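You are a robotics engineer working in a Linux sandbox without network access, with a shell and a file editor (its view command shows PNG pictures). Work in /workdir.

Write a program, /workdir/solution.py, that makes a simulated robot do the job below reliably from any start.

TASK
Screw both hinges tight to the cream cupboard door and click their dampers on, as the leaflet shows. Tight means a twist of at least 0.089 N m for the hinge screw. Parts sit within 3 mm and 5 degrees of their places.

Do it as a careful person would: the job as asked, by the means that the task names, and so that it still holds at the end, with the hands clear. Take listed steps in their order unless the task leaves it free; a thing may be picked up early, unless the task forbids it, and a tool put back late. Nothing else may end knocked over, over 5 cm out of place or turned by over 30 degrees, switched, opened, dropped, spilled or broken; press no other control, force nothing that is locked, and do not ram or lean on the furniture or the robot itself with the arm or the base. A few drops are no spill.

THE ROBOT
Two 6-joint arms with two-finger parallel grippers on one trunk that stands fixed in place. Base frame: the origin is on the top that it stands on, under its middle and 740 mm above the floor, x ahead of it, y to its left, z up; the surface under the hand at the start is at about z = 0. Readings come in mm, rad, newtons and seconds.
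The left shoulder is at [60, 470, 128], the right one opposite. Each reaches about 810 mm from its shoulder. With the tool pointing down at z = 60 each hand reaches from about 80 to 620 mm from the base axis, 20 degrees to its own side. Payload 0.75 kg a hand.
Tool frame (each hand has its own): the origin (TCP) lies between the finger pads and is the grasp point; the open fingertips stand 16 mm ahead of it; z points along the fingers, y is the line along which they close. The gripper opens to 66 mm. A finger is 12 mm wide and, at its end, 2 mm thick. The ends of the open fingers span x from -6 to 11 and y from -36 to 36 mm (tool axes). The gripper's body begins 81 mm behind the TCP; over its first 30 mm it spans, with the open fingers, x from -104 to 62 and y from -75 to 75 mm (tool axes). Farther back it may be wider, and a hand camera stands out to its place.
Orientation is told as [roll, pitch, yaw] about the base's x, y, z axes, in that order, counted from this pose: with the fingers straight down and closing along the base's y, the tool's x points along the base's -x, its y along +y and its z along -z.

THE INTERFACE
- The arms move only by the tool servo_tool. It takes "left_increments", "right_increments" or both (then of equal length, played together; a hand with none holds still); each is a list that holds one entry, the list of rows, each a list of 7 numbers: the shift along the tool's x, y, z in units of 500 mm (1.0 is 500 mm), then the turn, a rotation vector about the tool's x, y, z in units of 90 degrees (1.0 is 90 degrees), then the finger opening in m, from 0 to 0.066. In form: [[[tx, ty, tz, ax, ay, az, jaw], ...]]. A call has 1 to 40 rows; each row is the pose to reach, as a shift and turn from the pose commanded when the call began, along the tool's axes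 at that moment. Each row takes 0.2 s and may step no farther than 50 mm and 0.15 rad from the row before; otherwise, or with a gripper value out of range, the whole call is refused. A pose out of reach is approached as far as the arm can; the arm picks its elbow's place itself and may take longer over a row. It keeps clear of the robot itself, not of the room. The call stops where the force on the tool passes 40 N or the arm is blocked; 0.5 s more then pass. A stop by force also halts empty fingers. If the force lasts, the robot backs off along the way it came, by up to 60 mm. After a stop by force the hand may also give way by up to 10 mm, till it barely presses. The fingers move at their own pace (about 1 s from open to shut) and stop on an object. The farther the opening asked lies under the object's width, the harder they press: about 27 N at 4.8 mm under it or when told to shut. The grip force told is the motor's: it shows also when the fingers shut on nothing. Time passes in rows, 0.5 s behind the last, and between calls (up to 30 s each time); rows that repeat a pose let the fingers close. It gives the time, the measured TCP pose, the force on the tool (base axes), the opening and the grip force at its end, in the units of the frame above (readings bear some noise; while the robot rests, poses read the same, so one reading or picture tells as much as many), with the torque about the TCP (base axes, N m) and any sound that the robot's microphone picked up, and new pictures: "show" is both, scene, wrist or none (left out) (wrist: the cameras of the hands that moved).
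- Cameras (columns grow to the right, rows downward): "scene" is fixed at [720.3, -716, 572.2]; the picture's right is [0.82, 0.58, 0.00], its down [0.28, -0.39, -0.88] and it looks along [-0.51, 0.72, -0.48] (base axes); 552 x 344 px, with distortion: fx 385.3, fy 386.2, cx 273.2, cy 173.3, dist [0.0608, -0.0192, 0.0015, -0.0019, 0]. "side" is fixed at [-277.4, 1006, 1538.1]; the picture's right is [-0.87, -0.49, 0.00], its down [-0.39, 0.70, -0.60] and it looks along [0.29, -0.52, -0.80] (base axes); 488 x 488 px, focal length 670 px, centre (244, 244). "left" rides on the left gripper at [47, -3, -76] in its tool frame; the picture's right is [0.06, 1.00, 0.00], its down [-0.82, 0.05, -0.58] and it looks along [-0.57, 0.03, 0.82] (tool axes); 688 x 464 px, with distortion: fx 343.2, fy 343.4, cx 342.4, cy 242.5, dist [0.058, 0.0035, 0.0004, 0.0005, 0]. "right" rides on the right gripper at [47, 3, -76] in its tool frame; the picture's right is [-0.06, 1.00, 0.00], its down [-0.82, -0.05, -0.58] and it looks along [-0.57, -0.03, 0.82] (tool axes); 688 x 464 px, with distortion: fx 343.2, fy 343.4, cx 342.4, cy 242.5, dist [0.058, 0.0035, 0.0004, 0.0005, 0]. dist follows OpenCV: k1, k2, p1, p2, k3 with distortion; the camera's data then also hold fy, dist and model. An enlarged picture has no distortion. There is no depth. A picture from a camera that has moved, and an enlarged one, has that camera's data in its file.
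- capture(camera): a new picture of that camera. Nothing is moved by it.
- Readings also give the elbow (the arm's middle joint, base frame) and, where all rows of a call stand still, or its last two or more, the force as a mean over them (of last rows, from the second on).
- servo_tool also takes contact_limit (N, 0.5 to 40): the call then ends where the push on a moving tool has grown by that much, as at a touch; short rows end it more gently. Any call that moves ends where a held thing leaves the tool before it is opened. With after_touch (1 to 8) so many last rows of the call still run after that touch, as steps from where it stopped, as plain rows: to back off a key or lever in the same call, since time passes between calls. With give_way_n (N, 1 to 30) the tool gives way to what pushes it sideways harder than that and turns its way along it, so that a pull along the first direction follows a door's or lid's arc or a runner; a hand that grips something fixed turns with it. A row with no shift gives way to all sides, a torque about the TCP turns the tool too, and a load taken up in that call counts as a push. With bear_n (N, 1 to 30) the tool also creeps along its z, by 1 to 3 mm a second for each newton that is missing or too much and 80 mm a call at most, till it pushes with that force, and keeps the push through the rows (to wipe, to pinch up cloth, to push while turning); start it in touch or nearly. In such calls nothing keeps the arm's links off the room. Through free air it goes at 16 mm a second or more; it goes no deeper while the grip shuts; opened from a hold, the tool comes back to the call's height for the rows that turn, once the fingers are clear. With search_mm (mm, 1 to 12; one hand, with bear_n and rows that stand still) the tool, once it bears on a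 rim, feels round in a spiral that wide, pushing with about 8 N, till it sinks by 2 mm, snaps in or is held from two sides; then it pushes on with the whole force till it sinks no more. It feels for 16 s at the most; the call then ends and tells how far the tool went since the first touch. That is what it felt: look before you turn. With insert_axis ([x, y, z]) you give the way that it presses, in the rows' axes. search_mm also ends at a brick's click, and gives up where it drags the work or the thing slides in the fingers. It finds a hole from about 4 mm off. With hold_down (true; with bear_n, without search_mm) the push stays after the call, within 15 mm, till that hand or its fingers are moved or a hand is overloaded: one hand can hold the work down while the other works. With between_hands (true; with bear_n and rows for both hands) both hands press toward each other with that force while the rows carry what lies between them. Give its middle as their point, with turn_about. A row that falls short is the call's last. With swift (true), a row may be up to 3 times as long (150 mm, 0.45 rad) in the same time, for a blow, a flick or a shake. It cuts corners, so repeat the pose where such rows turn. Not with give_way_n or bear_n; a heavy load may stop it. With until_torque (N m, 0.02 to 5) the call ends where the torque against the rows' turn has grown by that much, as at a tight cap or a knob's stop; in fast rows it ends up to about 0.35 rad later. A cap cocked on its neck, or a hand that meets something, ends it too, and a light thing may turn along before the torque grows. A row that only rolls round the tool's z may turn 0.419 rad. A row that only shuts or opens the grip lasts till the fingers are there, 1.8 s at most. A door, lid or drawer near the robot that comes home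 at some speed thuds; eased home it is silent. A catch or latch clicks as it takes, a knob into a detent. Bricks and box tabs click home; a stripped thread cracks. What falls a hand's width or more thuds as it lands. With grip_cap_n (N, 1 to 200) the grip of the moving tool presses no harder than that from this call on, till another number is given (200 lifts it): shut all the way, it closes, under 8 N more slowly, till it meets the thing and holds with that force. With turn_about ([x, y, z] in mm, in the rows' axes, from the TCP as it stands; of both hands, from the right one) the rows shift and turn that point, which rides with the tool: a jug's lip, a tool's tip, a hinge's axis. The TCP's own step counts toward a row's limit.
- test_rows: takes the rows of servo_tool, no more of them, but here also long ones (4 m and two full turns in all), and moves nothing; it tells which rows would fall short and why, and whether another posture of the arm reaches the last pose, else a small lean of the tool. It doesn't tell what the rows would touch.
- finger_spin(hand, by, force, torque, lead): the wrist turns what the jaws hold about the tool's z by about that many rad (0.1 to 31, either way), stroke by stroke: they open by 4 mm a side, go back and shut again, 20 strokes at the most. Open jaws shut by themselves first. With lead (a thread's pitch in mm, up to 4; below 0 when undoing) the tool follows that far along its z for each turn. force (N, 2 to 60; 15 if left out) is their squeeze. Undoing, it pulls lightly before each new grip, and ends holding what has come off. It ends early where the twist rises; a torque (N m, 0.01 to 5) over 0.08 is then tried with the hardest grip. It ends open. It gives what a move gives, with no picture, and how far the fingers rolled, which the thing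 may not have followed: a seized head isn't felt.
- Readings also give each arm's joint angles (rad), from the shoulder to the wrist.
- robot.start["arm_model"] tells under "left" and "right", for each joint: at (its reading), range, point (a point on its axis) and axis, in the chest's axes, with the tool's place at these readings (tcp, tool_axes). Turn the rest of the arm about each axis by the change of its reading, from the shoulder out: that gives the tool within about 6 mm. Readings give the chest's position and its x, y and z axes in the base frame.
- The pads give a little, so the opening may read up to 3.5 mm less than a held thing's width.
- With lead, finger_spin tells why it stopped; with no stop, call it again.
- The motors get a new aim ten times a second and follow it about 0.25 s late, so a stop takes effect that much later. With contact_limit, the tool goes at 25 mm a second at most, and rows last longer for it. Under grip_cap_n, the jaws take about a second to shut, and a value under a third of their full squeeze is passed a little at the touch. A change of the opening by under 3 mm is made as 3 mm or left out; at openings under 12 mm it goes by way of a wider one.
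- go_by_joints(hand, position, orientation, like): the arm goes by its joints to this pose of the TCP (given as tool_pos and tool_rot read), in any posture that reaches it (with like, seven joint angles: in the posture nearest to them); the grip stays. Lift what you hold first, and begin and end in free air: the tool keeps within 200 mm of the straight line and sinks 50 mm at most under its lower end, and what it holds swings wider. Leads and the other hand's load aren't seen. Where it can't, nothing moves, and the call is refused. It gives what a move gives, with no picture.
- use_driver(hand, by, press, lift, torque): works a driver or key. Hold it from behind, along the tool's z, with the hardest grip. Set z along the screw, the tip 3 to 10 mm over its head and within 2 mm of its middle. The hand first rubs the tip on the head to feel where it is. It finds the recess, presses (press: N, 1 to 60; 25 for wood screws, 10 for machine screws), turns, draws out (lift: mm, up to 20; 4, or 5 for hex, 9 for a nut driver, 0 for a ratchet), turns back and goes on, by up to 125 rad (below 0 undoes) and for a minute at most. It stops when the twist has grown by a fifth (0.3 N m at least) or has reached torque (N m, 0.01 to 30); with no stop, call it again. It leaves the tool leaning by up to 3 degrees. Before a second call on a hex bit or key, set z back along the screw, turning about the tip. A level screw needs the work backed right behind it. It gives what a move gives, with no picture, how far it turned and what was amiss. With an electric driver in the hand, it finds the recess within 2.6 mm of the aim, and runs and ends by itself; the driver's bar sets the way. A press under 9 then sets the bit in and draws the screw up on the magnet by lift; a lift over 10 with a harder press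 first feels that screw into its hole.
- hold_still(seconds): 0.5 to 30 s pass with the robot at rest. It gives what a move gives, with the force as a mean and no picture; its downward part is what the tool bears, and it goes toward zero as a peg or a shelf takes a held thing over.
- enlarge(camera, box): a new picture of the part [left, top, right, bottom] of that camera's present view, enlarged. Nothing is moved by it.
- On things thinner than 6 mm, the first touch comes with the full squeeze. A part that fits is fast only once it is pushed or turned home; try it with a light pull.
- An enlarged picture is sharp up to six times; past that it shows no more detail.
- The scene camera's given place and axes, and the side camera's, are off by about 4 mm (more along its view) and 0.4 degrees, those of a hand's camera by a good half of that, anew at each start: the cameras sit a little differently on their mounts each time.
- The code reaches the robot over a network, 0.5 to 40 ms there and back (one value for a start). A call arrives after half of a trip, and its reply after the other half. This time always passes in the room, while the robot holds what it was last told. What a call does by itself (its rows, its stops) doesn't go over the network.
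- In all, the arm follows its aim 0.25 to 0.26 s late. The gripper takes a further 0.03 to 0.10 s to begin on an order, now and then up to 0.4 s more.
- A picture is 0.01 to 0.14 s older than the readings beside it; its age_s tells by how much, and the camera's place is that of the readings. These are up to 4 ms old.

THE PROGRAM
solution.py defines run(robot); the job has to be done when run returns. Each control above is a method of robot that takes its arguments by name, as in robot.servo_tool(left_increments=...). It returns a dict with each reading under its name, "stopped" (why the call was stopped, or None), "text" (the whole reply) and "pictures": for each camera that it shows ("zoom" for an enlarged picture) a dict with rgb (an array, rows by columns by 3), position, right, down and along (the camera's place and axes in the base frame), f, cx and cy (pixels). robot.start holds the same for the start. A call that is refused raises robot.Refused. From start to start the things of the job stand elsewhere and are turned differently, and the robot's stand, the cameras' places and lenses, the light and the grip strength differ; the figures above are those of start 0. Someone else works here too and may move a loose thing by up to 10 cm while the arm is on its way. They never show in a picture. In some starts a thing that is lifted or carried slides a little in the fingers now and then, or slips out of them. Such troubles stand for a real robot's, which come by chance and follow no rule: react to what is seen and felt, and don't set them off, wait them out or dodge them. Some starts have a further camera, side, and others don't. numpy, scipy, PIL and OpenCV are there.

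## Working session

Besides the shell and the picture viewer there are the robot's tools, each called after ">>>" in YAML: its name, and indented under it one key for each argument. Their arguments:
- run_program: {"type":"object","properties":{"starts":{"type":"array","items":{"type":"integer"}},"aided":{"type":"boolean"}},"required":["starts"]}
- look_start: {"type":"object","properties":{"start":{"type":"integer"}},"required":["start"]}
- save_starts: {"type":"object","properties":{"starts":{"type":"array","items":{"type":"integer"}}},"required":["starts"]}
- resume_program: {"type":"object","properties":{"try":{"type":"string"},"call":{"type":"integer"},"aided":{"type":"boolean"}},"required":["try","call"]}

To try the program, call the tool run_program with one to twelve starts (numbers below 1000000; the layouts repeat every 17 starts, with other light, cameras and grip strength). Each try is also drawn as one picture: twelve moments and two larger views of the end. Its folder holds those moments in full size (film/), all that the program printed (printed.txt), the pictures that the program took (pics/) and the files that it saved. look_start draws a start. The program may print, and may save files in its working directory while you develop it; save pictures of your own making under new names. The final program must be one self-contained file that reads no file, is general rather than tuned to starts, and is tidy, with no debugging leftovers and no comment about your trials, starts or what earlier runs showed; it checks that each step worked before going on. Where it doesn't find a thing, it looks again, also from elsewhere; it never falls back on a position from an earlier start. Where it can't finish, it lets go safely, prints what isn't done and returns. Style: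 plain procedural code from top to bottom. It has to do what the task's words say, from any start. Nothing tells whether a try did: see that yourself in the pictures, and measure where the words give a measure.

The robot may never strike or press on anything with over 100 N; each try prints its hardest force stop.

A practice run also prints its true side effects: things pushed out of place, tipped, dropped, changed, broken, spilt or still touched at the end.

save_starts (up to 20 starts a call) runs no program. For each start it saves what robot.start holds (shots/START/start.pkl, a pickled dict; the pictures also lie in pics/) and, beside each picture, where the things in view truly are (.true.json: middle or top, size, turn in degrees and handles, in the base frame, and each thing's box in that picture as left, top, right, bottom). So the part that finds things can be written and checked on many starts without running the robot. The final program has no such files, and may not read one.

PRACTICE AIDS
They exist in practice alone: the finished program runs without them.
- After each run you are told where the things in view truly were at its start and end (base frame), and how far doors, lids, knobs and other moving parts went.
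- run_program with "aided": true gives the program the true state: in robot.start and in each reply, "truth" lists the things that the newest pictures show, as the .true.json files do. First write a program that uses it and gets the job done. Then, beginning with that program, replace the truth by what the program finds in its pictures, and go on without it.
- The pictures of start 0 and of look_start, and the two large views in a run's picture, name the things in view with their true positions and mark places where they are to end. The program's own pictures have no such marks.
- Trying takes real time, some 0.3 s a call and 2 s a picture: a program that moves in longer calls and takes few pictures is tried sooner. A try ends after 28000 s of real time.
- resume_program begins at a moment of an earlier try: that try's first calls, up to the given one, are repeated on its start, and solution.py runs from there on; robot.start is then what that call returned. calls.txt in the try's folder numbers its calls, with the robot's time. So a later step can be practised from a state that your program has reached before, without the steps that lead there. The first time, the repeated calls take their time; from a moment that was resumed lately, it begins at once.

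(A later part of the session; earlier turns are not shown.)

```bash
cd /workdir && cat src/g_find.py src/f_survey.py
```

```text
# ---------------------------------------------------------------- the kinds of parts, and finding them

LYING_SCREW = about_y(np.radians(-81))
LEANING_SCREW = about_y(np.radians(-30))        # with its tip in the hole of a flange
THREADED = 0.026        # the least contrast of stripes that tells a thread


def screw_grip(pitch):
    """The tool's pose on the head of a lying screw, with the fingertips just on the table."""
    return pose([0, 0, 1.4], LYING_SCREW.T @ attitude(np.pi, pitch)) @ pose([-1, 0, -11.8 - 2.6 * pitch])


def end_grip(pitch):
    """The tool's pose on both ends of a lying screw, likewise."""
    return pose([0, 0, -5.5], LYING_SCREW.T @ attitude(np.pi / 2, pitch)) @ pose([0, 0, -12.9 - 2.6 * abs(pitch)])


def side_grips(point, pitches):
    return [pose(point, attitude(yaw, pitch)) for pitch in pitches for yaw in (np.pi, 0)]


def probes(*radii):
    """The offsets at which a place is tried, the likeliest first."""
    return np.vstack([np.zeros((1, 3))] + [ring([0, 0, 0], radius, 6)[0][[0, 3, 1, 4, 2, 5]] for radius in radii])


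def slips(pivot, pitches, skews=(0,)):
    """The ways in which a part may have turned in the fingers, about its own axes."""
    return [swivelled(pose(), pivot, turn([skew, pitch, 0])) for pitch in pitches for skew in skews]


def kind_of_part(**traits):
    return dict({'odd_rests': [], 'haunts': [], 'skews': (0, 0.55, -0.55, 0.8, -0.8)}, **traits,
                hull=np.vstack([shell(*box) for box in traits['boxes']]))


# For each kind: its shape and how it rests; the grain of its fit; its grips, the best first; its width in the fingers
# and their opening; how it may shift in them; how far over its place it is lined up, and how exactly; where one that
# was lost may lie without showing on the map.
HINGE = kind_of_part(
    name='hinge', model=hinge_model, colour='metal', size=108, patch=60, grain=2.0,
    boxes=[(-18, 19, -32, 32, -2, 0), (-16, 16, -16, 16, -14, -2), (-88, -9, -8, 8, 2, HINGE_ARM_TOP)],
    rests=[pose([0, 0, 17], about_y(-0.21)), pose([0, 0, 14])], wobble=[2, 0.05, 0.08],
    grips=side_grips([-35, 0, 17], (0, 0.3, -0.3, 0.55, -0.55)), width=16.2, opening=38, touch=0,
    slips=slips([-35, 0, 7], (0, -0.12, 0.12, -0.25, 0.25)), slack=[3, 0.6, 3, 0.015, 0.1, 0.015],
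    nose=[0, 0, -14], turns=[0], lead_in=14, accuracy=0.6)
SCREW = kind_of_part(
    name='screw', model=screw_model, colour='metal', size=20, patch=15, grain=0.6,
    boxes=[(-4, 4, -4, 4, -SCREW_LENGTH, HEAD_HEIGHT)],
    rests=[pose([0, 0, 4.4], LYING_SCREW)], odd_rests=[pose([0, 0, 13], about_y(-0.68))], wobble=[0.4, 0.08, 0.08],
    grips=[screw_grip(pitch) for pitch in (0.66, 0.61, 0.56, 0.3, 0)], width=7.9, opening=20, touch=2.2,
    slips=slips([0, 0, 2], [0], (0, -0.08, 0.08, -0.16, 0.16, -0.24, 0.24)), slack=[0.7, 0.7, 0.5, 0.1, 0.02, 0.1],
    nose=[0, 0, -SCREW_LENGTH], turns=np.arange(36) * np.pi / 18, lead_in=9.5, accuracy=0.3,
    haunts=[bore + place for bore in BORES for place in SCREW_PLACES])
SCREW_BY_ENDS = dict(SCREW, grips=[end_grip(pitch) for pitch in (0.3, 0, -0.3, 0.55, -0.55)], skews=[0], width=18.3,
                     opening=28)
DAMPER = kind_of_part(
    name='damper', model=damper_model, colour='orange', size=56, patch=27, grain=1.2,
    boxes=[(-21, 34, -11, 11, 0, DAMPER_TOP)], rests=[pose()], wobble=[0.8, 0.02, 0.02],
    grips=side_grips([0, 0, 21], (0, 0.25, -0.25, 0.5, -0.5)), width=22.3, opening=42, touch=0,
    slips=slips([0, 0, 11], (0, -0.12, 0.12, -0.25, 0.25)), slack=[3, 0.6, 2, 0.015, 0.08, 0.015],
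    nose=[0, 0, 0], turns=[0], lead_in=10, accuracy=0.5)


def is_screw(kind):
    return kind['name'] == 'screw'


def resting(place, yaw, rest):
    return pose(place * [1, 1, 0] + UP * FLOOR[cell_of(place)], about_z(yaw)) @ rest


def middle_of(kind, frame):
    return apply(frame, (kind['hull'].min(0) + kind['hull'].max(0)) / 2)


def yaw_step(kind):
    """How finely the ways are tried in which a lying part may be turned."""
    return 6 * kind['grain'] / kind['size']


def whereabouts(job, kind):
    """The cells on which a loose part of this kind may lie. Metal that sticks out of a damper is its plunger."""
    return job['bench'] & ((widened(job['votes']['orange'] * job['occupied'] > 0, 14) == 0) | (kind is not SCREW))


def hint(job, kind):
    """The likeliest place on the map for a loose part of this kind that has not been tried, or None."""
    seen = np.clip(job['votes'][kind['colour']] / 2, 0, 1) * job['occupied'] * whereabouts(job, kind)
    size = int(kind['patch'] / CELL) | 1
    alone = 1 - cv2.blur(job['occupied'].astype(np.float32), (3 * size, 3 * size))
    score = cv2.blur(seen.astype(np.float32), (size, size)) * alone * ~job['tried']
    return CELLS[np.unravel_index(score.argmax(), score.shape)] if score.max() > 0.08 else None


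def shade_at(picture, points):
    return np.log(sample(picture['rgb'][..., 1].astype(np.float32), project(picture, points)) + 12)


def thread_contrast(picture, frame):
    """How clearly the stripes of a thread show along the shank of a screw at this pose."""
    toward, along = direction(apply(inverse(frame), picture['pose'][:3, 3]) * [1, 1, 0]), np.arange(-13.5, -2.5, 0.05)
    lines = [np.outer(along, UP) + 2.3 * about_z(angle) @ toward for angle in np.linspace(-0.7, 0.7, 9)]
    shade = shade_at(picture, apply(frame, lines))
    ripple = np.clip(shade - ndimage.gaussian_filter1d(shade, 10), -0.1, 0.1) * np.hanning(len(along))
    waves = np.exp(2j * np.pi * along[:, None] / (THREAD_PITCH * np.array([0.95, 1, 1.05])))
    return 4 * np.median(abs(ripple @ waves), 0).max() / len(along)


def on_stripes(picture, place, radius):
    """The poses in which a screw may lie whose shank is where a thread's stripes show most clearly near a place."""
    steps = np.arange(-radius, radius, 0.2)
    points = (grid(steps, steps, [0]) + place * [1, 1, 0]).reshape(len(steps), -1, 3)
    points[..., 2] = FLOOR[cell_of(points)] + 5
    shade = shade_at(picture, points)
    ripple, yaws = np.clip(shade - blurred(shade, 2.5), -0.1, 0.1), np.arange(36) * np.pi / 36
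    waves = (ripple * np.exp(2j * np.pi * points @ level(yaw) / THREAD_PITCH) for yaw in yaws)
    stripes = np.array([np.hypot(blurred(wave.real, 8), blurred(wave.imag, 8)) for wave in waves])
    best, *cell = np.unravel_index(stripes.argmax(), stripes.shape)
    return [resting(points[tuple(cell)], yaws[best] + way + skew, SCREW['rests'][0]) @ pose(UP * SCREW_LENGTH / 2)
            for way in (0, np.pi) for skew in (-0.15, 0, 0.15)]


def find_lying(picture, kind, frames, radius, step):
    """The pose of a part that lies near one of the frames, or None. A screw is also told by its thread."""
    spread = [5, 5, *kind['wobble'], 0.15]
    if not is_screw(kind) or picture is None:
        return match(picture, kind['model'], frames, radius, step, spread, lying=True)
    for view in (picture, roughened(picture, frames[0][:3, 3])):
        quality, frame = best_fit(view, screw_model, frames, radius, step, spread, np.eye(3), True)
        if quality > (0.34 if thread_contrast(picture, frame) > THREADED else 0.51):
            return frame
    return None


def is_loose(job, picture, kind, frame):
    """Whether what shows at this pose is a loose part. By a hinge or an edge, that takes a screw's clear thread."""
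    if whereabouts(job, kind)[cell_of(apply(frame, kind['hull']))].any():
        return True
    in_the_open = job['tall'][cell_of(middle_of(kind, frame))] < DOOR_TOP + 10
    return kind is SCREW and in_the_open and thread_contrast(picture, frame) > THREADED


def recognise(job, picture, kind, place, radius):
    """The pose of a part that the picture shows within a radius of a place, lying as usual or oddly, or None."""
    yaws = np.arange(0, 2 * np.pi, yaw_step(kind))
    searches = [([resting(place, yaw, rest) for yaw in yaws for rest in rests], radius)
                for rests in (kind['rests'], kind['odd_rests']) if rests]
    if kind is SCREW:
        searches.insert(1, (on_stripes(picture, place, radius), 4))
    for frames, reach in searches:
        frame = find_lying(picture, kind, frames, reach, kind['grain'])
        if frame is not None and is_loose(job, picture, kind, frame):
            return frame
    return None


def close_up(robot, job, target, near, radius, slant):
    """An enlarged picture of the ball round a target, from about this near and at about this slant, or None."""
    for arm in sorted(job['arms'].values(), key=lambda arm: norm(shoulder_of(arm) - target)):
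        ready_to_look(arm)
        park(robot, job, arm['other'])
        posts = (watch_posts(job, arm, target, (near, near + 30), (slant, slant + 0.3))
                 or watch_posts(job, arm, target, (near, near + 90), (slant, slant + 0.7)))
        if posts and travel(robot, job, arm, min((q for q, _ in posts), key=lambda q: effort(arm, q))):
            return zoom(robot, arm, target, radius)
    return None


def find_standing(robot, job, place):
    """The pose of a screw that leans in an unfilled hole near a place, or stands on the flange beside it, or None."""
    hole = min(SCREW['haunts'], key=lambda hole: norm(hole - place))
    if norm((hole - place)[:2]) > 20 or not DOOR_TOP < job['tall'][cell_of(hole)] < DOOR_TOP + 5:
        return None
    tips = [pose(hole + UP * FLANGE)] + [pose(hole, about_z(i * np.pi / 12) @ LEANING_SCREW) for i in range(24)]
    picture = close_up(robot, job, hole + UP * 12, 165, 24, 0.65)
    return find_lying(picture, SCREW, [tip @ pose(UP * SCREW_LENGTH) for tip in tips], 10, SCREW['grain'])


def inspect(robot, job, kind, place, radius):
    """Looks closely for a loose part within a radius of a place. Gives its pose, or None."""
    target = place * [1, 1, 0] + UP * np.maximum(FLOOR + 8, job['tall'])[cell_of(place)]
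    picture = close_up(robot, job, target, 140 + kind['size'] + radius / 2, radius + 0.7 * kind['size'], 0)
    frame = None if picture is None else recognise(job, picture, kind, place, radius)
    return find_standing(robot, job, place) if frame is None and kind is SCREW else frame


def find_part(robot, job, kind):
    """The pose of a loose part of this kind. The bench is surveyed anew when the map's hints run out."""
    for attempt in range(3):
        if attempt:
            survey_again(robot, job, job['bench'])
        for _ in range(8):
            place = hint(job, kind)
            if place is None:
                break
            job['tried'] |= disc(place, kind['patch'])
            frame = inspect(robot, job, kind, place, 8 + 0.4 * kind['size'])
            if frame is not None:
                return frame
    finds = (inspect(robot, job, kind, place, 24) for place in kind['haunts'])
    return next((frame for frame in finds if frame is not None), None)


def mark(job, kind, frame, there):
    """Enters a loose part in the map, or wipes its colour from it."""
    cells = footprint(apply(frame, kind['hull']), 5 if there else 12)
    job['votes'][kind['colour']][cells] = 3 * there
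    job['occupied'] |= cells & there
    update_heights(job)


def mark_fitted(job, kind, frame):
    for box in kind['boxes']:
        corners = apply(frame, shell(*box))
        job['tall'] = np.maximum(job['tall'], footprint(corners, 3) * corners[:, 2].max())
    cells = footprint(apply(frame, kind['hull']), 6)
    job['occupied'] &= ~cells
    job['bench'] &= ~cells
    update_heights(job)


def mark_hole(job, slot, height):
    """Enters in the map how far a screw now stands out of the flange at a slot."""
    job['tall'][disc(slot[:3, 3], 11)] = DOOR_TOP + FLANGE + height
    update_heights(job)
# ---------------------------------------------------------------- getting to know the arms and the bench

SPARSE = (slice(2, None, 5), slice(2, None, 5))
COLOUR_HEIGHTS = {'metal': 5.0, 'orange': 12.0, 'green': 170.0, 'yellow': 150.0}


def in_view(robot, arm, tool, points):
    """Which points the camera sees past the open fingers with the tool at this pose."""
    camera = tool @ arm['mount']
    pixels = project(robot.start['pictures'][arm['side']], points, camera)
    return ((points - camera[:3, 3]) @ camera[:3, 2] > 40) & (sample(arm['open view'], pixels) > 0.5)


def view_door(robot, arm):
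    """Adds the present view of the door to the arm's calibration."""
    picture = look(robot, arm)
    found = locate_camera(picture, len(arm['views']) < 4)
    if found is not None:
        arm['views'].append((arm['q'], *found))
        calibrate(arm)
        face = project(picture, grid(np.linspace(-70, 100, 12), np.linspace(-150, 150, 12), [DOOR_TOP]), found[0])
        arm['creams'] += list(sample(chroma(picture), face[sample(picture['free'], face) > 0.5]))


def calibrate_arm(robot, job, arm, count, distances, steepest):
    """Looks at the door from postures that differ as much as they can."""
    random, rim, tools = job['random'], door_edges()[0], []
    for _ in range(2500):
        target = np.array([random.uniform(-130, 0), random.uniform(-130, 130), DOOR_TOP])
        rotation = leaned(*random.uniform(-np.pi, np.pi, 2), random.uniform(0, steepest))
        tools.append(aimed(arm, target, rotation, random.uniform(*distances), random.uniform(0.1, 0.7)))
    tools = (tool for tool in tools if tool[2, 3] > 70 and in_view(robot, arm, tool, BORES).any()
             and in_view(robot, arm, tool, rim).mean() > 0.45)
    choices, visited = list(itertools.islice(viewpoints(job, arm, tools), 120)), [view[0] for view in arm['views']]
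    wanted = len(arm['views']) + count
    for _ in range(2 * count):
        if not choices or len(arm['views']) >= wanted:
            break
        novelty = [min([norm((q - old) * [3, 2, 1.5, 1.5, 1.5, 0.5]) for old in visited] + [9]) - 0.1 * effort(arm, q)
                   for q in choices]
        visited.append(choices.pop(np.argmax(novelty)))
        if travel(robot, job, arm, visited[-1]):
            view_door(robot, arm)


def lookout(arm, inward):
    """The joints with the hand high over the bench, and the arm turned toward the middle by an angle."""
    shoulder = SHOULDER[arm['side']]
    waist = -np.sign(shoulder[1]) * inward
    place = shoulder * [1, 1, 0] + level(waist) * 410 + UP * 330
    return backward(arm['side'], pose(place, attitude(0.8 * waist, -0.05)))


def meet_door(robot, job):
    """Finds the door, which sets the work frame, and gets a first calibration of both arms from high up."""
    arms = list(job['arms'].values())
    for arm in arms:
        arm['open view'] = dress(robot.start['pictures'][arm['side']], arm)['free']
        swing(robot, arm, [lifted(arm, arm['q'], max(330 - tool_now(arm)[2, 3], 15))])
        synchronise(robot, arm)
        swing(robot, arm, [PARKED[1]])
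    for arm in arms:
        for waist in (1.0, 0.7, 1.3):
            swing(robot, arm, [lookout(arm, waist)])
            door = find_door(look(robot, arm))
            if door is not None:
                break
        swing(robot, arm, [PARKED[1]])
        if door is None:
            return False
        arm['first base'] = inverse(door)
    for arm in arms:
        arm['base'] = arm['first base']
    for arm in arms:
        calibrate_arm(robot, job, arm, 6, (380, 520), 0.7)
        park(robot, job, arm)
    return all(len(arm['views']) >= 3 for arm in arms)


def colour_masks(arm, picture):
    """The pixels that show bare table or door, and those of each colour of the things."""
    red, yellow = (chroma(picture) - np.median(arm['creams'], axis=0)).transpose(2, 0, 1)
    pixels = grid(*map(np.arange, red.shape), [0])[:, 1::-1]
    on_door = np.all(abs(on_plane(picture, pixels, DOOR_TOP)[:, :2]) < DOOR_HALF, axis=1).reshape(red.shape)
    bright = blurred(picture['rgb'][..., 1], 0.9) > 0.82 * cv2.medianBlur(picture['rgb'][..., 1].copy(), 31)
    cream = (np.hypot(red, 0.7 * yellow) < 0.06) & bright
    yellow = yellow - np.median(np.r_[yellow[(red > 0.14) & (red < 0.42)], 0])        # now counted from the table's
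    grey = red < np.maximum(cv2.medianBlur(np.clip(500 * red, 0, 255).astype(np.uint8), 31) / 500 - 0.05, 0.06)
    return {'bare': np.where(on_door, cream, ~grey & (red < 0.45) & (yellow < 0.03 + 0.1 * red)),
            'metal': grey & (red < 0.2) & (yellow < np.where(bright & on_door, 0.01, 0.04)),
            'orange': (red > 0.22) & (yellow > 0.17) & (yellow < 1.5 * red + 0.05),
            'green': (red < -0.15) & (yellow > 0.4 * red + 0.11), 'yellow': (red > 0) & (yellow > 0.3 + 0.7 * red)}


def note_picture(job, arm, picture):
    """Clears the cells of the map that the picture shows bare, and counts the colours over the others."""
    masks, eye = colour_masks(arm, picture), picture['pose'][:3, 3]

    def distances(mask, height):
        """For each cell how far it lies from the mask's edge, inside of it, as a share of the likely error."""
        points = CELLS + np.maximum(FLOOR, height)[..., None] * UP
        pixels, depth = project(picture, points), (points - eye) @ picture['pose'][:3, 2]
        inside = sample(cv2.distanceTransform(mask.astype(np.uint8), cv2.DIST_L2, 3), pixels)
        steep = norm((CELLS - eye)[..., :2], axis=-1) < 1.3 * eye[2]
        seen = steep & (depth > 40) & (sample(picture['free'], pixels) > 0.9)
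        return inside * depth / picture['f'] / (2 + 0.005 * abs(depth)), seen

    inside, seen = distances(masks['bare'] & (picture['free'] > 0.5), 2.0)
    job['occupied'] &= ~(seen & (inside > 1))
    job['sightings'] += seen
    for colour, height in COLOUR_HEIGHTS.items():
        outside, seen = distances(~masks[colour], height)
        job['votes'][colour] += seen * np.where(outside < 1, 1, -1)
    update_heights(job)


def survey(robot, job, arm, wanted):
    """Takes pictures till the wanted cells of the map are known to be bare or have been seen three times."""
    if not wanted.any():
        return
    ready_to_look(arm)
    random, points = job['random'], CELLS[SPARSE]
    tools = (aimed(arm, target, leaned(*random.uniform(-np.pi, np.pi, 2), random.uniform(0, 0.6)),
                   random.uniform(290, 480), random.uniform(0.1, 0.6)) for target in random.choice(CELLS[wanted], 1500))
    choices = list(itertools.islice(viewpoints(job, arm, tools), 200))
    covers = [in_view(robot, arm, tool, points) & (norm((points - tool[:3, 3])[..., :2], axis=-1) < tool[2, 3] + 30)
              for tool in (tool_at(arm, q) for q in choices)]
    for _ in range(14):
        need = (wanted * job['occupied'] * np.maximum(1 - job['sightings'] / 3, 0) ** 1.5)[SPARSE]
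        gains = [need[cells].sum() / (1 + 0.06 * effort(arm, q)) for q, cells in zip(choices, covers)]
        if max(gains, default=0) < 0.005 * wanted[SPARSE].sum() + 1:
            break
        covers.pop(np.argmax(gains))
        if travel(robot, job, arm, choices.pop(np.argmax(gains))):
            note_picture(job, arm, look(robot, arm))


def survey_again(robot, job, wanted):
    """Forgets what lay on these cells, and has each arm look at those on its side."""
    wanted = wanted & job['bench']
    job['occupied'] |= wanted
    job['tried'] &= ~wanted
    for counts in [job['sightings'], *job['votes'].values()]:
        counts[wanted] = 0
    update_heights(job)
    for arm in job['arms'].values():
        other = arm['other']
        nearer = norm(CELLS - shoulder_of(arm), axis=-1) < norm(CELLS - shoulder_of(other), axis=-1) + 80
        if (nearer & wanted & job['occupied'] & (job['sightings'] < 2)).sum() > 200 and park(robot, job, other):
            survey(robot, job, arm, wanted & nearer)


def strongest(weights, size):
    """Where a patch of this size holds the most weight."""
    score = cv2.blur(weights.astype(np.float32), (int(size / CELL) | 1,) * 2)
    return CELLS[np.unravel_index(score.argmax(), score.shape)]


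def map_tall_things(job):
    """Takes wide things for tall ones, save for the arms' own feet, and guesses where the electric driver stands."""
    occupied = job['occupied'] & (FLOOR == 0)
    wide = occupied & (widened(widened(~occupied, 36) == 0, 48) > 0)
    job['tall'] = np.maximum(TALL * wide, JIG)
    for arm in job['arms'].values():
        job['tall'][disc(shoulder_of(arm), 190)] = 0
        job['tall'][disc(shoulder_of(arm), 70)] = 200
        job['tall'][disc(arm['base'][:3, 3], 60)] = 80
        job['tall'][disc(arm['base'][:3, 3], 38)] = 1000
        job['bench'] &= ~disc(shoulder_of(arm), 120)
    green = strongest(job['votes']['green'] * occupied, 30)
    yellow = strongest(job['votes']['yellow'] * occupied * disc(green, 130), 18)
    job['driver'] = pose(green + UP * STANDING, about_z(heading(yellow - green) + np.pi / 2))
    door_rims = (widened(FLOOR, 10) > 0) & (widened(FLOOR == 0, 10) > 0) | disc(BORES[0], 31) | disc(BORES[1], 31)
    job['occupied'] &= ~door_rims
    job['bench'] &= (job['tall'] == 0) & ~wide & ~door_rims
    update_heights(job)


def map_tool_block(job, driver_height):
    """Enters the tool block in the map, with the electric driver and the hand driver that stands to its right."""
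    block = footprint(apply(job['driver'], grid([-35, 35], [-138, 52], [0])), 6)
    job['tall'] = np.where(block, BLOCK_TOP + 2, np.where(widened(block, 45) > 0, JIG, job['tall']))
    job['tall'][disc(apply(job['driver'], [0, -85, 0]), 24)] = 200
    job['tall'][disc(job['driver'][:3, 3], 34)] = driver_height
    job['bench'] &= ~block
    update_heights(job)


def locate_driver(robot, job):
    """Looks for the electric driver round where it is thought to stand. False if it doesn't show."""
    arm, target = job['arms']['right'], job['driver'][:3, 3] + UP * 30
    ready_to_look(arm)
    frames = [job['driver'] @ pose(rotation=about_z(step * 0.15)) for step in range(-4, 5)]
    for q, _ in watch_posts(dict(job, tall=FLOOR), arm, target, (260, 340), (0.3, 0.8))[:4]:
        if travel(robot, job, arm, q):
            picture = green_only(look(robot, arm))
            frame = match(picture, handle_model, frames, 110, 2.0, [8, 8, 0.3, 0, 0, 0.15], lying=True)
            if frame is not None:
                job['driver'] = frame
                map_tool_block(job, 230)
                return True
    return False


def new_job(robot):
    job = dict(arms=new_arms(robot.start), random=np.random.default_rng(1), home=None,
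               tall=np.full(FLOOR.shape, TALL), occupied=np.ones(FLOOR.shape, bool), sightings=np.zeros(FLOOR.shape),
               tried=np.zeros(FLOOR.shape, bool), votes={colour: np.zeros(FLOOR.shape) for colour in COLOUR_HEIGHTS})
    update_heights(job)
    return job


def get_ready(robot, job):
    """Calibrates the arms and maps the bench."""
    if not meet_door(robot, job):
        return False
    left, right = job['arms'].values()
    ahead, aside, _ = np.moveaxis(apply(inverse(left['base']), CELLS), -1, 0)
    job['bench'] = ((ahead > 30) & (ahead < 720) & (abs(aside) < 620)
                    & (disc(shoulder_of(left), 680) | disc(shoulder_of(right), 680) | (FLOOR > 0)))
    survey_again(robot, job, job['bench'])
    map_tall_things(job)
    park(robot, job, left)
    locate_driver(robot, job)
    for arm in (right, left):
        park(robot, job, arm['other'])
        calibrate_arm(robot, job, arm, 9, (170, 300), 0.85)
    return True
```

```bash
cd /workdir && ls runs | tail -8 && cat m_lean.py && wc -l runs/073*/printed.txt && grep -v '^ ' runs/073_start551/printed.txt | cut -c1-200 | head -80
```

```text
071_start609
071_start610
071_start611
072_start600
073_start550
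073_start551
073_start552
073_start553
def main(robot):
    g=globals(); push0=g['push_screw_in']; done=[]; rnd=np.random.default_rng(int(abs(robot.start['left_tool_pos'][0])*10))
    def push1(ro,job,arm,place):
        key=tuple(place[:2,3].round())
        if key in done or not holding(arm) or not can_place(job,arm,place): return push0(ro,job,arm,place)
        hole=pose(apply(place,SCREW_HOLE))
        if not post_watcher(ro,job,arm['other'],hole[:3,3],camera_now(arm)[:3,3]) or not line_up(ro,arm,place,3): return False
        if sight_screw(ro,arm,hole) is not None: return push0(ro,job,arm,place)
        done.append(key); mode=len(done)%2
        if mode:
            way=rnd.choice([-1,1]); goal=swivelled(shifted(place,UP*3.4),[0,0,-15],about_y(way*0.3)@turn([rnd.uniform(-.2,.2),0,0]))
            if not can_place(job,arm,goal): goal=swivelled(shifted(place,UP*3.4),[0,0,-15],about_y(-way*0.3))
        else: goal=shifted(place,UP*5.6+level(rnd.uniform(-1.5,1.5))*rnd.uniform(3,6))
        pl=line_up(ro,arm,goal,0.1)
        if pl: play(ro,arm,pl)
        note('## DROP',str(ro.n),str(key),'lean' if mode else 'stand'); print('%s@%d'%('lean' if mode else 'stand',ro.n),end=' ')
        set_jaw(ro,arm,18); rise(ro,arm,24,5); set_jaw(ro,arm,0)
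        return False
    g['push_screw_in']=push1
    g['drive_screws']=lambda ro,job,slots:[]
    inst=g['install']
    g['install']=lambda ro,job,kind,slots,fit:[] if kind is DAMPER else inst(ro,job,kind,slots,fit)
    real_run(robot)
   1 runs/073_start550/printed.txt
  43 runs/073_start551/printed.txt
   1 runs/073_start552/printed.txt
  71 runs/073_start553/printed.txt
 116 total
cal@116 hinges@181 lean@208 Traceback (most recent call last):
RuntimeError: too long
```

```bash
cd /workdir && ls runs/073_start551 runs/073_start553 && cat dev.py | head -80 && cat t6.py | head -40
```

```text
runs/073_start551:
cal.pkl
calls.txt
film
film.png
hinges.pkl
log.pkl
pics
pics.pkl
printed.txt
solution.py
trace.txt

runs/073_start553:
cal.pkl
calls.txt
film
film.png
hinges.pkl
log.pkl
pics
pics.pkl
printed.txt
screws.pkl
solution.py
trace.txt
# ---- dev only
import pickle, time, os
np.set_printoptions(precision=2,suppress=True,linewidth=200)
LOG=[]; PICS=[]
class Spy:
    def __init__(s,robot,n=0): s.r=robot; s.start=robot.start; s.Refused=robot.Refused; s.n=n; s.truth=robot.start.get('truth'); s.t=robot.start.get('time')
    def __getattr__(s,name):
        def f(**k):
            s.n+=1
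            r=getattr(s.r,name)(**k)
            if 'time' in r: s.t=r['time']
            if s.n>2200: raise RuntimeError('too long')
            LOG.append((s.n,name,k,{a:b for a,b in r.items() if a not in('pictures',)}))
            return r
        return f
def keep(robot,tag,p,**k):
    if p is not None: PICS.append(dict(p,tag=tag,n=robot.n,free=p['free'].astype(np.uint8),**k))
    return p
def save(robot,name,state):
    for a in state['arms'].values(): a['kind']=a['load']; a['load']=a['load'] and dict(name=a['load']['name'])
    kinds=[a.pop('kind') for a in state['arms'].values()]
    pickle.dump((robot.n,state,{k:{a:b for a,b in v.items()} for k,v in robot.start['pictures'].items()}),open(f'{name}.pkl','wb')); print('%s@%d'%(name,robot.n),end=' ')
    for a,k in zip(state['arms'].values(),kinds): a['load']=k
def load(robot,path):
    n,state,pics=pickle.load(open('/workdir/'+path,'rb')); robot.n=n; robot.start=dict(robot.start,pictures=pics); rekind(state); return state
def dump():
    pickle.dump(LOG,open('log.pkl','wb')); pickle.dump(PICS,open('pics.pkl','wb'))
def say(robot,arm,tag='',goal=None,point=(0,0,16)):
    r=arm['reply']; h=arm['side']; t=tool_now(arm)
    print(robot.n,tag,h[0],'p',apply(t,point),'' if goal is None else 'miss %s %s'%(apply(t,point)-apply(goal,point),np.degrees(gap(t,goal)[3:])),'F',r[h+'_ft_force'],'w',r[h+'_grip_width'],r[h+'_gripper_force'],r['stopped'] or '')
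rad=np.radians

def spy_on(robot):
    """keeps every hand picture, tagged by its caller"""
    import sys
    g=globals(); dress0=g['dress']
    def dress1(p,arm):
        out=dict(dress0(p,arm),n=robot.n)
        PICS.append(dict(out,rgb=cv2.imencode('.jpg',out['rgb'],[cv2.IMWRITE_JPEG_QUALITY,97,cv2.IMWRITE_JPEG_SAMPLING_FACTOR,cv2.IMWRITE_JPEG_SAMPLING_FACTOR_444])[1],free=np.packbits(out['free']>0.5),tag=sys._getframe(2).f_code.co_name,n=robot.n,side=arm['side'],q=arm['q'],width=arm['width'],cream=arm.get('cream'),tool=tool_now(arm)))
        return out
    g['dress']=dress1
def show(v):
    if isinstance(v,np.ndarray) and v.shape==(4,4): return '<%s z%s>'%(v[:3,3].round(1),v[:3,2])
    if isinstance(v,dict): return v.get('name') or v.get('side','job')[0]
    if isinstance(v,(tuple,list)): return '('+' '.join(show(x) for x in v[:5])+')' if len(v)<6 else '[%d]'%len(v)
    if isinstance(v,(float,np.floating)): return '%.2f'%v
    return str(v)
OUT=[]
def note(*a): OUT.append(' '.join(x if isinstance(x,str) else show(x) for x in a))
def trace(robot):
    """logs the main steps to trace.txt"""
    g=globals()
    def wrap_(name,after):
        if name not in g: return
        f=g[name]
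        def w(*a,**k):
            n=robot.n; r=f(*a,**k); x=after(r,*a,**k)
            if x is not None: note('%d-%d'%(n,robot.n),name,*x)
            return r
        g[name]=w
    def fit_note(r,p,model,frames,radius,step,spread,axes,lying):
        for P in PICS[-2:]:
            if P['n']==p.get('n'): P.setdefault('fits',[]).append((model.__name__,r[0],P['pose']@inverse(p['pose'])@r[1],frames[0]))
        return model.__name__,'q',r[0],r[1],'d',gap(r[1],frames[0])[:3] if len(frames)<8 else ''
    wrap_('best_fit',fit_note)
    wrap_('hint',lambda r,j,k:(k,r))
    wrap_('clear_away',lambda r,*a:('',))
    wrap_('survey_again',lambda r,*a:('',))
    wrap_('travel',lambda r,ro,j,a,q:None if r else ('FAILED',a,q,a['reply']['stopped']))
    wrap_('play',lambda r,ro,a,aims:None if r else ('STOP',a,a['reply']['stopped'],[k for k in a['reply'] if 'reach' in k],apply(tool_now(a),[0,0,16]),a['width']))
    wrap_('hover',lambda r,ro,a,goal,pt,*x:(a,r is not None,'at',apply(tool_now(a),pt),'miss',apply(tool_now(a),pt)-apply(goal,pt)))
    def held(a): return 'held',a['held'][:3,3],'p%.0f'%np.degrees(np.arctan2(-a['held'][0,2],-a['held'][2,2])),'skew%.0f'%np.degrees(a['held'][1,2]),'w',a['width']
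    wrap_('find_load',lambda r,p,a,m:(a,r,*held(a),'at',load_now(a)[:3,3]))
    wrap_('register',lambda r,p,a,*x:(a,r,a['base'][:3,3]-(pose(a['fit'][12:15]*CALIBRATION_SPREAD[12:15],turn(a['fit'][15:]*CALIBRATION_SPREAD[15:]))@a['first base'])[:3,3]))
    wrap_('sight_screw',lambda r,ro,a,h:(a,'blind',r,*held(a),'tip',apply(load_now(a),[0,0,-15])-h[:3,3],'axis',load_now(a)[:3,2]))
    wrap_('post_watcher',lambda r,ro,j,w,t,e:(w,r,camera_now(w)[:3,3]-t,e-t))
    wrap_('choose_way',lambda r,*a:(r[0],r[2]))
    wrap_('pick',lambda r,ro,j,a,k,f,gr:(a,k,r,f[:3,3],'w',a['width']))
    for nm in ('push_screw_in','start_screw','fit_hinge','click_damper_on','set_in'): wrap_(nm,lambda r,ro,j,a,*x:(a,r,x[-1][:3,3] if nm!='set_in' and hasattr(x[-1],'shape') else '',a['heard']))
    wrap_('find_handle',lambda r,ro,a,f:(r,'' if r is None else gap(r,f)[:3],'' if r is None else np.degrees(gap(r,f)[3:]),'tool',tool_now(a)[:3,3]))
import pickle,sys,re,glob,numpy as np
for run in sorted(glob.glob('runs/%s_*'%sys.argv[1])):
    L=pickle.load(open(run+'/log.pkl','rb')); T=open(run+'/trace.txt').read()
    last={}
    for n,nm,k,r in L:
        for t in r.get('truth') or []:
            if t['name']=='hinge screw' and t['centre'][2]<16 and abs(t['centre'][0]-336)<4 and t['centre'][2]>12: last[round(t['centre'][1]/8)]=t['centre']
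    heard=[str(r['heard']) for n,nm,k,r in L if r.get('heard')]
    ys=sorted(c[1] for c in last.values()); ys=[y for i,y in enumerate(ys) if i==0 or y-ys[i-1]>10]
    c=lambda p:len(re.findall(p,T))
    print(run[5:],'seated',len(ys),'click',sum('click' in h for h in heard),'snap',sum('snap' in h for h in heard),'thud',sum('thud' in h for h in heard),
      '| pickF',c(r'pick \w \w+ False'),'startF',c(r'start_screw \w False'),'hingeF',c(r'fit_hinge \w False'),'dampF',c(r'click_damper_on \w False'),'driveF',c('drive_screw False'),'bitF',c('locate_bit False'),'travF',c('FAILED'),'STOP',c('STOP'),'lay',c('lay_down'),'layNone',c('lay_down None'),'surv',c('survey_again')-1)
```

```bash
cd /workdir && grep -nE '## DROP|start_screw|pick |hint|survey_again|screw_stands|find_standing|lay_down|inspect|choose_way' runs/073_start551/trace.txt | cut -c1-170 | sed -n 8,75p; echo; grep -nE '## DROP|start_screw|pick |survey_again|lay_down' runs/073_start553/trace.txt | cut -c1-150 | sed -n 4,60p
```

```text
30:147-147 choose_way l None
33:151   play in pick nose [-217.28  236.75    2.87] tips [-199.39  204.11   10.88] F (1.90 -0.50 3.70) 
36:149-155 pick l hinge True [-215.51  235.12   16.92] w 16.20
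40:155-161 lay_down <[-297.  159.   17.] z[-0.05 -0.2   0.98]>
41:161-161 choose_way r 0
44:166   play in pick nose [-297.05  159.74    1.86] tips [-306.08  123.63    9.92] F (-0.60 -0.10 3.60) 
47:164-170 pick r hinge True [-297.97  158.05   17.22] w 16.20
60:181-181 hint screw [-309. -138.    0.]
62:183-183 choose_way r 0
65:190   play in pick nose [-309.2  -150.56    0.42] tips [-305.85 -135.59    2.36] F (-1.70 0.00 11.30) 
68:185-194 pick r screw True [-306.72 -136.5     3.57] w 7.90
82:## DROP 208 (np.float64(-94.0), np.float64(-76.0)) lean
85:214-215 screw_stands False
86:194-215 start_screw r False [-94.5 -76.   30.6] 
95:218-220 find_standing <[-93.3 -86.7  30.8] z[ 0.08 -0.44  0.89]>
96:220-220 choose_way r 0
107:225-227 find_standing <[-90.1 -81.2  30.6] z[ 0.37 -0.5   0.78]>
108:227-227 choose_way r 0
119:232-234 find_standing <[-90.8 -80.5  30.6] z[ 0.31 -0.43  0.85]>
120:234-234 choose_way l 0
131:242-250 survey_again 
132:250-250 hint screw [-255.   57.    0.]
134:253-253 choose_way l 0
137:258   play in pick nose [-259.72   51.46    2.63] tips [-248.25   61.88    4.34] F (3.60 -1.80 11.10) 
140:255-262 pick l screw True [-248.53   60.3     4.08] w 7.90
274:262-395 start_screw l False [-94.5 -76.   30.6] 
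280:395-402 lay_down <[ 6.  0. 33.] z[-0.01  0.    1.  ]>
281:402-402 choose_way l 0
284:407   play in pick nose [ 3.26 -0.14 16.16] tips [ 5.97 -1.16 31.35] F (2.20 -2.40 4.20) 
287:404-411 pick l screw True [ 4.08  0.23 33.33] w 7.90
600:671-672 screw_stands False
601:411-672 start_screw l False [-94.5 -76.   30.6] 
605:675-675 choose_way r None
609:680-680 choose_way l 0
612:685   play in pick nose [-96.68 -75.09  19.55] tips [-97.29 -59.76  21.5 ] F (0.30 0.40 5.60) 
615:683-689 pick l screw True [-97.59 -60.27  22.33] w 7.90
645:689-721 start_screw l False [-94.5 -76.   30.6] 
649:721-727 lay_down <[-306.   -33.     4.4] z[0.99 0.03 0.16]>
650:727-727 choose_way r 0
653:732   play in pick nose [-320.76  -35.54    2.43] tips [-305.34  -35.14    3.58] F (-0.20 -3.00 10.90) 
656:730-736 pick r screw True [-305.63  -35.49    3.46] w 7.90
717:736-809 start_screw r False [-94.5 -76.   30.6] 
721:809-815 lay_down <[-207.  -159.     4.4] z[ 0.73 -0.66  0.16]>
722:815-815 choose_way r 0
725:820   play in pick nose [-223.55 -143.59    3.15] tips [-212.59 -154.49    3.47] F (-0.50 -5.30 14.60) 
728:817-824 pick r screw True [-213.74 -153.85    4.5 ] w 7.90
777:824-898 start_screw r False [-94.5 -76.   30.6] 
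781:898-904 lay_down <[-333.  -243.     4.4] z[-0.68  0.72  0.16]>
782:904-904 choose_way r 0
785:911   play in pick nose [-323.59 -251.54    5.43] tips [-334.48 -240.59    3.88] F (-4.90 0.30 23.70) 
788:907-916 pick r screw True [-334.64 -241.5     3.86] w 7.60
1052:916-1129 start_screw r False [-94.5 -76.   30.6] 
1056:1129-1135 lay_down <[-72.   18.   22.4] z[-0.99 -0.01  0.16]>
1057:1135-1135 choose_way l 0
1060:1141   play in pick nose [-56.03  17.19  18.2 ] tips [-71.4   16.36  19.71] F (0.40 -1.70 4.00) 
1063:1139-1145 pick l screw True [-70.42  17.03  22.3 ] w 7.90
1202:1145-1266 start_screw l False [-94.5 -76.   30.6] 
1206:1266-1273 lay_down <[-186.     0.     4.4] z[-0.97 -0.17  0.16]>
1207:1273-1273 choose_way r 0
1210:1280   play in pick nose [-169.53   -0.03    0.09] tips [-184.87   -2.38    1.61] F (-1.70 2.50 10.10) 
1213:1278-1284 pick r screw True [-185.18   -1.94    4.1 ] w 7.90
1305:1284-1357 start_screw r False [-94.5 -76.   30.6] 
1309:1357-1364 lay_down <[-285.  -111.     4.4] z[-0.91 -0.39  0.16]>
1310:1364-1364 choose_way r 0
1313:1370   play in pick nose [-271.69 -107.22    0.87] tips [-286.   -112.89    2.39] F (-3.50 -2.70 11.70) 
1316:1366-1374 pick r screw True [-284.29 -112.24    4.99] w 7.90
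1399:1374-1457 start_screw r False [-94.5 -76.   30.6] 
1403:1457-1463 lay_down <[-234.  -198.     4.4] z[ 0.9  -0.41  0.16]>

27:133-141 lay_down <[-324.  114.   17.] z[ 0.08 -0.19  0.98]>
31:147   play in pick nose [-325.96  115.75    3.06] tips [-312.42   81.07   11.05] F (-0.10 1.10 3.70) 
34:145-151 pick r hinge True [-325.04  113.25   17.33] w 16.10
50:171-177 survey_again 
56:184   play in pick nose [-105.91  355.21    0.31] tips [-139.5   346.02   15.71] F (1.70 -0.60 4.40) 
59:181-188 pick l hinge True [-105.06  354.83   14.03] w 16.10
85:210   play in pick nose [-106.4  -305.58    4.55] tips [-122.53 -306.8     4.46] F (-3.70 0.60 20.90) 
88:207-215 pick r screw True [-121.7  -306.66    4.92] w 8.00
92:215-222 lay_down <[-180.  -438.     4.4] z[ 0.61 -0.78  0.16]>
96:226   play in pick nose [-186.75 -426.3     3.74] tips [-176.92 -438.23    4.06] F (-0.80 -1.60 20.20) 
99:224-231 pick r screw True [-178.91 -437.2     4.51] w 8.00
113:## DROP 249 (np.float64(-94.0), np.float64(-76.0)) lean
117:231-256 start_screw r False [-94.5 -76.   30.6] 
130:266   play in pick nose [-96.08 -74.74  15.95] tips [-89.66 -80.09  28.96] F (2.10 -2.10 3.80) 
133:264-270 pick l screw True [-90.98 -78.25  31.67] w 8.00
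162:270-298 start_screw l True [-94.5 -76.   30.6] 
168:307   play in pick nose [-278.9  -147.94    2.84] tips [-293.37 -153.23    4.09] F (-3.90 -4.30 19.40) 
171:305-312 pick r screw True [-292.77 -153.58    3.74] w 8.00
185:## DROP 330 (np.float64(-94.0), np.float64(-124.0)) stand
189:312-337 start_screw r False [ -94.5 -124.    30.6] 
198:347   play in pick nose [ -92.8  -123.74   21.7 ] tips [-101.97 -125.54   20.4 ] F (2.90 4.30 8.40) 
201:345-351 pick r screw True [-107.55 -125.58   23.45] w 18.10
205:351-357 lay_down <[-192.    -3.     4.4] z[-0.85  0.5   0.16]>
210:362   play in pick nose [-179.19  -10.88    1.18] tips [-192.47   -3.11    2.74] F (-2.40 1.30 7.50) 
213:359-366 pick r screw True [-192.02   -3.3     3.98] w 8.00
233:366-382 start_screw r True [ -94.5 -124.    30.6] 
243:393   play in pick nose [-246.4  -150.02    4.08] tips [-238.06 -146.53    3.63] F (0.60 0.90 13.50) 
246:389-397 pick r screw True [-232.49 -145.97    6.05] w 18.20
252:397-403 lay_down <[-198.  -177.     6.7] z[ 0.95 -0.3   0.09]>
258:407   play in pick nose [-213.56 -170.49    6.85] tips [-197.19 -175.92    5.86] F (1.20 3.60 16.10) 
260:405-411 pick r screw True [-199.03 -174.23    6.23] w 0.00
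261:411-414 lay_down None
267:425   play in pick nose [-214.25 -172.11    2.75] tips [-197.55 -176.42    1.39] F (0.30 2.10 11.00) 
270:419-429 pick r screw True [-200.41 -176.27    5.08] w 8.00
274:429-436 lay_down <[-234.  -222.     4.4] z[-0.9  -0.4   0.16]>
278:442   play in pick nose [-221.91 -213.58    3.61] tips [-236.43 -218.91    3.74] F (-9.50 -9.60 28.10) 
281:439-447 pick r screw True [-234.74 -220.46    4.56] w 8.00
295:## DROP 463 (np.float64(-94.0), np.float64(124.0)) lean
299:447-470 start_screw r False [-94.5 124.   30.6] 
320:482-488 survey_again 
326:498   play in pick nose [ -76.13 -457.37    0.84] tips [ -87.53 -446.95    2.38] F (-5.00 3.70 19.30) 
329:493-503 pick r screw True [ -87.   -447.18    4.2 ] w 8.00
381:503-549 start_screw r False [-94.5 124.   30.6] 
385:549-556 lay_down <[-213.   156.     4.4] z[-0.65 -0.74  0.16]>
389:563   play in pick nose [-204.26  165.99    2.33] tips [-214.91  154.78    2.79] F (-0.50 3.50 10.20) 
392:560-567 pick l screw True [-214.08  155.31    4.73] w 8.00
632:567-758 start_screw l False [-94.5 124.   30.6] 
638:758-765 lay_down <[-159.   -6.   15.] z[-0.01 -0.01  1.  ]>
645:774   play in pick nose [-160.39   -6.03   -2.67] tips [-161.69   -6.55   12.7 ] F (-4.90 6.10 1.80) 
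648:771-778 pick l screw True [-159.14   -7.5    16.95] w 7.40
654:778-784 lay_down <[-294.   -39.    15.5] z[-0.03  0.13  0.99]>
666:798   play in pick nose [-294.69  -42.03    2.  ] tips [-310.88  -34.85    1.47] F (0.60 -4.20 6.20) 
669:795-802 pick l screw True [-308.17  -35.29    4.68] w 7.80
673:802-808 lay_down <[-240.   108.     4.4] z[ 0.   -0.99  0.16]>
677:814   play in pick nose [-238.93  120.81    2.28] tips [-239.42  105.36    2.68] F (2.00 -4.80 6.90) 
680:811-818 pick l screw True [-239.57  105.7     4.71] w 8.00
814:818-927 start_screw l False [-94.5 124.   30.6] 
```

```bash
cd /workdir && cat src/[a-z]_*.py > solution.py && cp solution.py final_v4.py && cp -r src src_074 && python3 lint.py 120 v && python3 -c "import ast;ast.parse(open('solution.py').read());import solution;print('ok',len(open('solution.py').read().splitlines()))" && python3 -m pyflakes solution.py 2>&1 | head; grep -nE 'truth|pickle|open\(|print\(' solution.py
```

```text
unused top ['run']
twice set()
unused in screw_hole_model {'_eye'}
unused in block_hole_model {'_eye'}
long 0
ok 2355
python3.13: No module named pyflakes
956:def footprint(points, margin):
1318:    block = footprint(apply(job['driver'], grid([-35, 35], [-138, 52], [0])), 6)
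1574:    cells = footprint(apply(frame, kind['hull']), 5 if there else 12)
1583:        job['tall'] = np.maximum(job['tall'], footprint(corners, 3) * corners[:, 2].max())
1584:    cells = footprint(apply(frame, kind['hull']), 6)
1597:BY_HINGES = np.any([footprint(bore + shell(*box), 20) for bore in BORES for box in HINGE['boxes']], axis=0)
2269:        job['tall'] = np.maximum(job['tall'], 60 * footprint(apply(spot, DRIVER['hull']), 6))
2355:    print('Not done: ' + ', '.join(undone) if undone else 'Both hinges are screwed tight and both dampers are on.')
```

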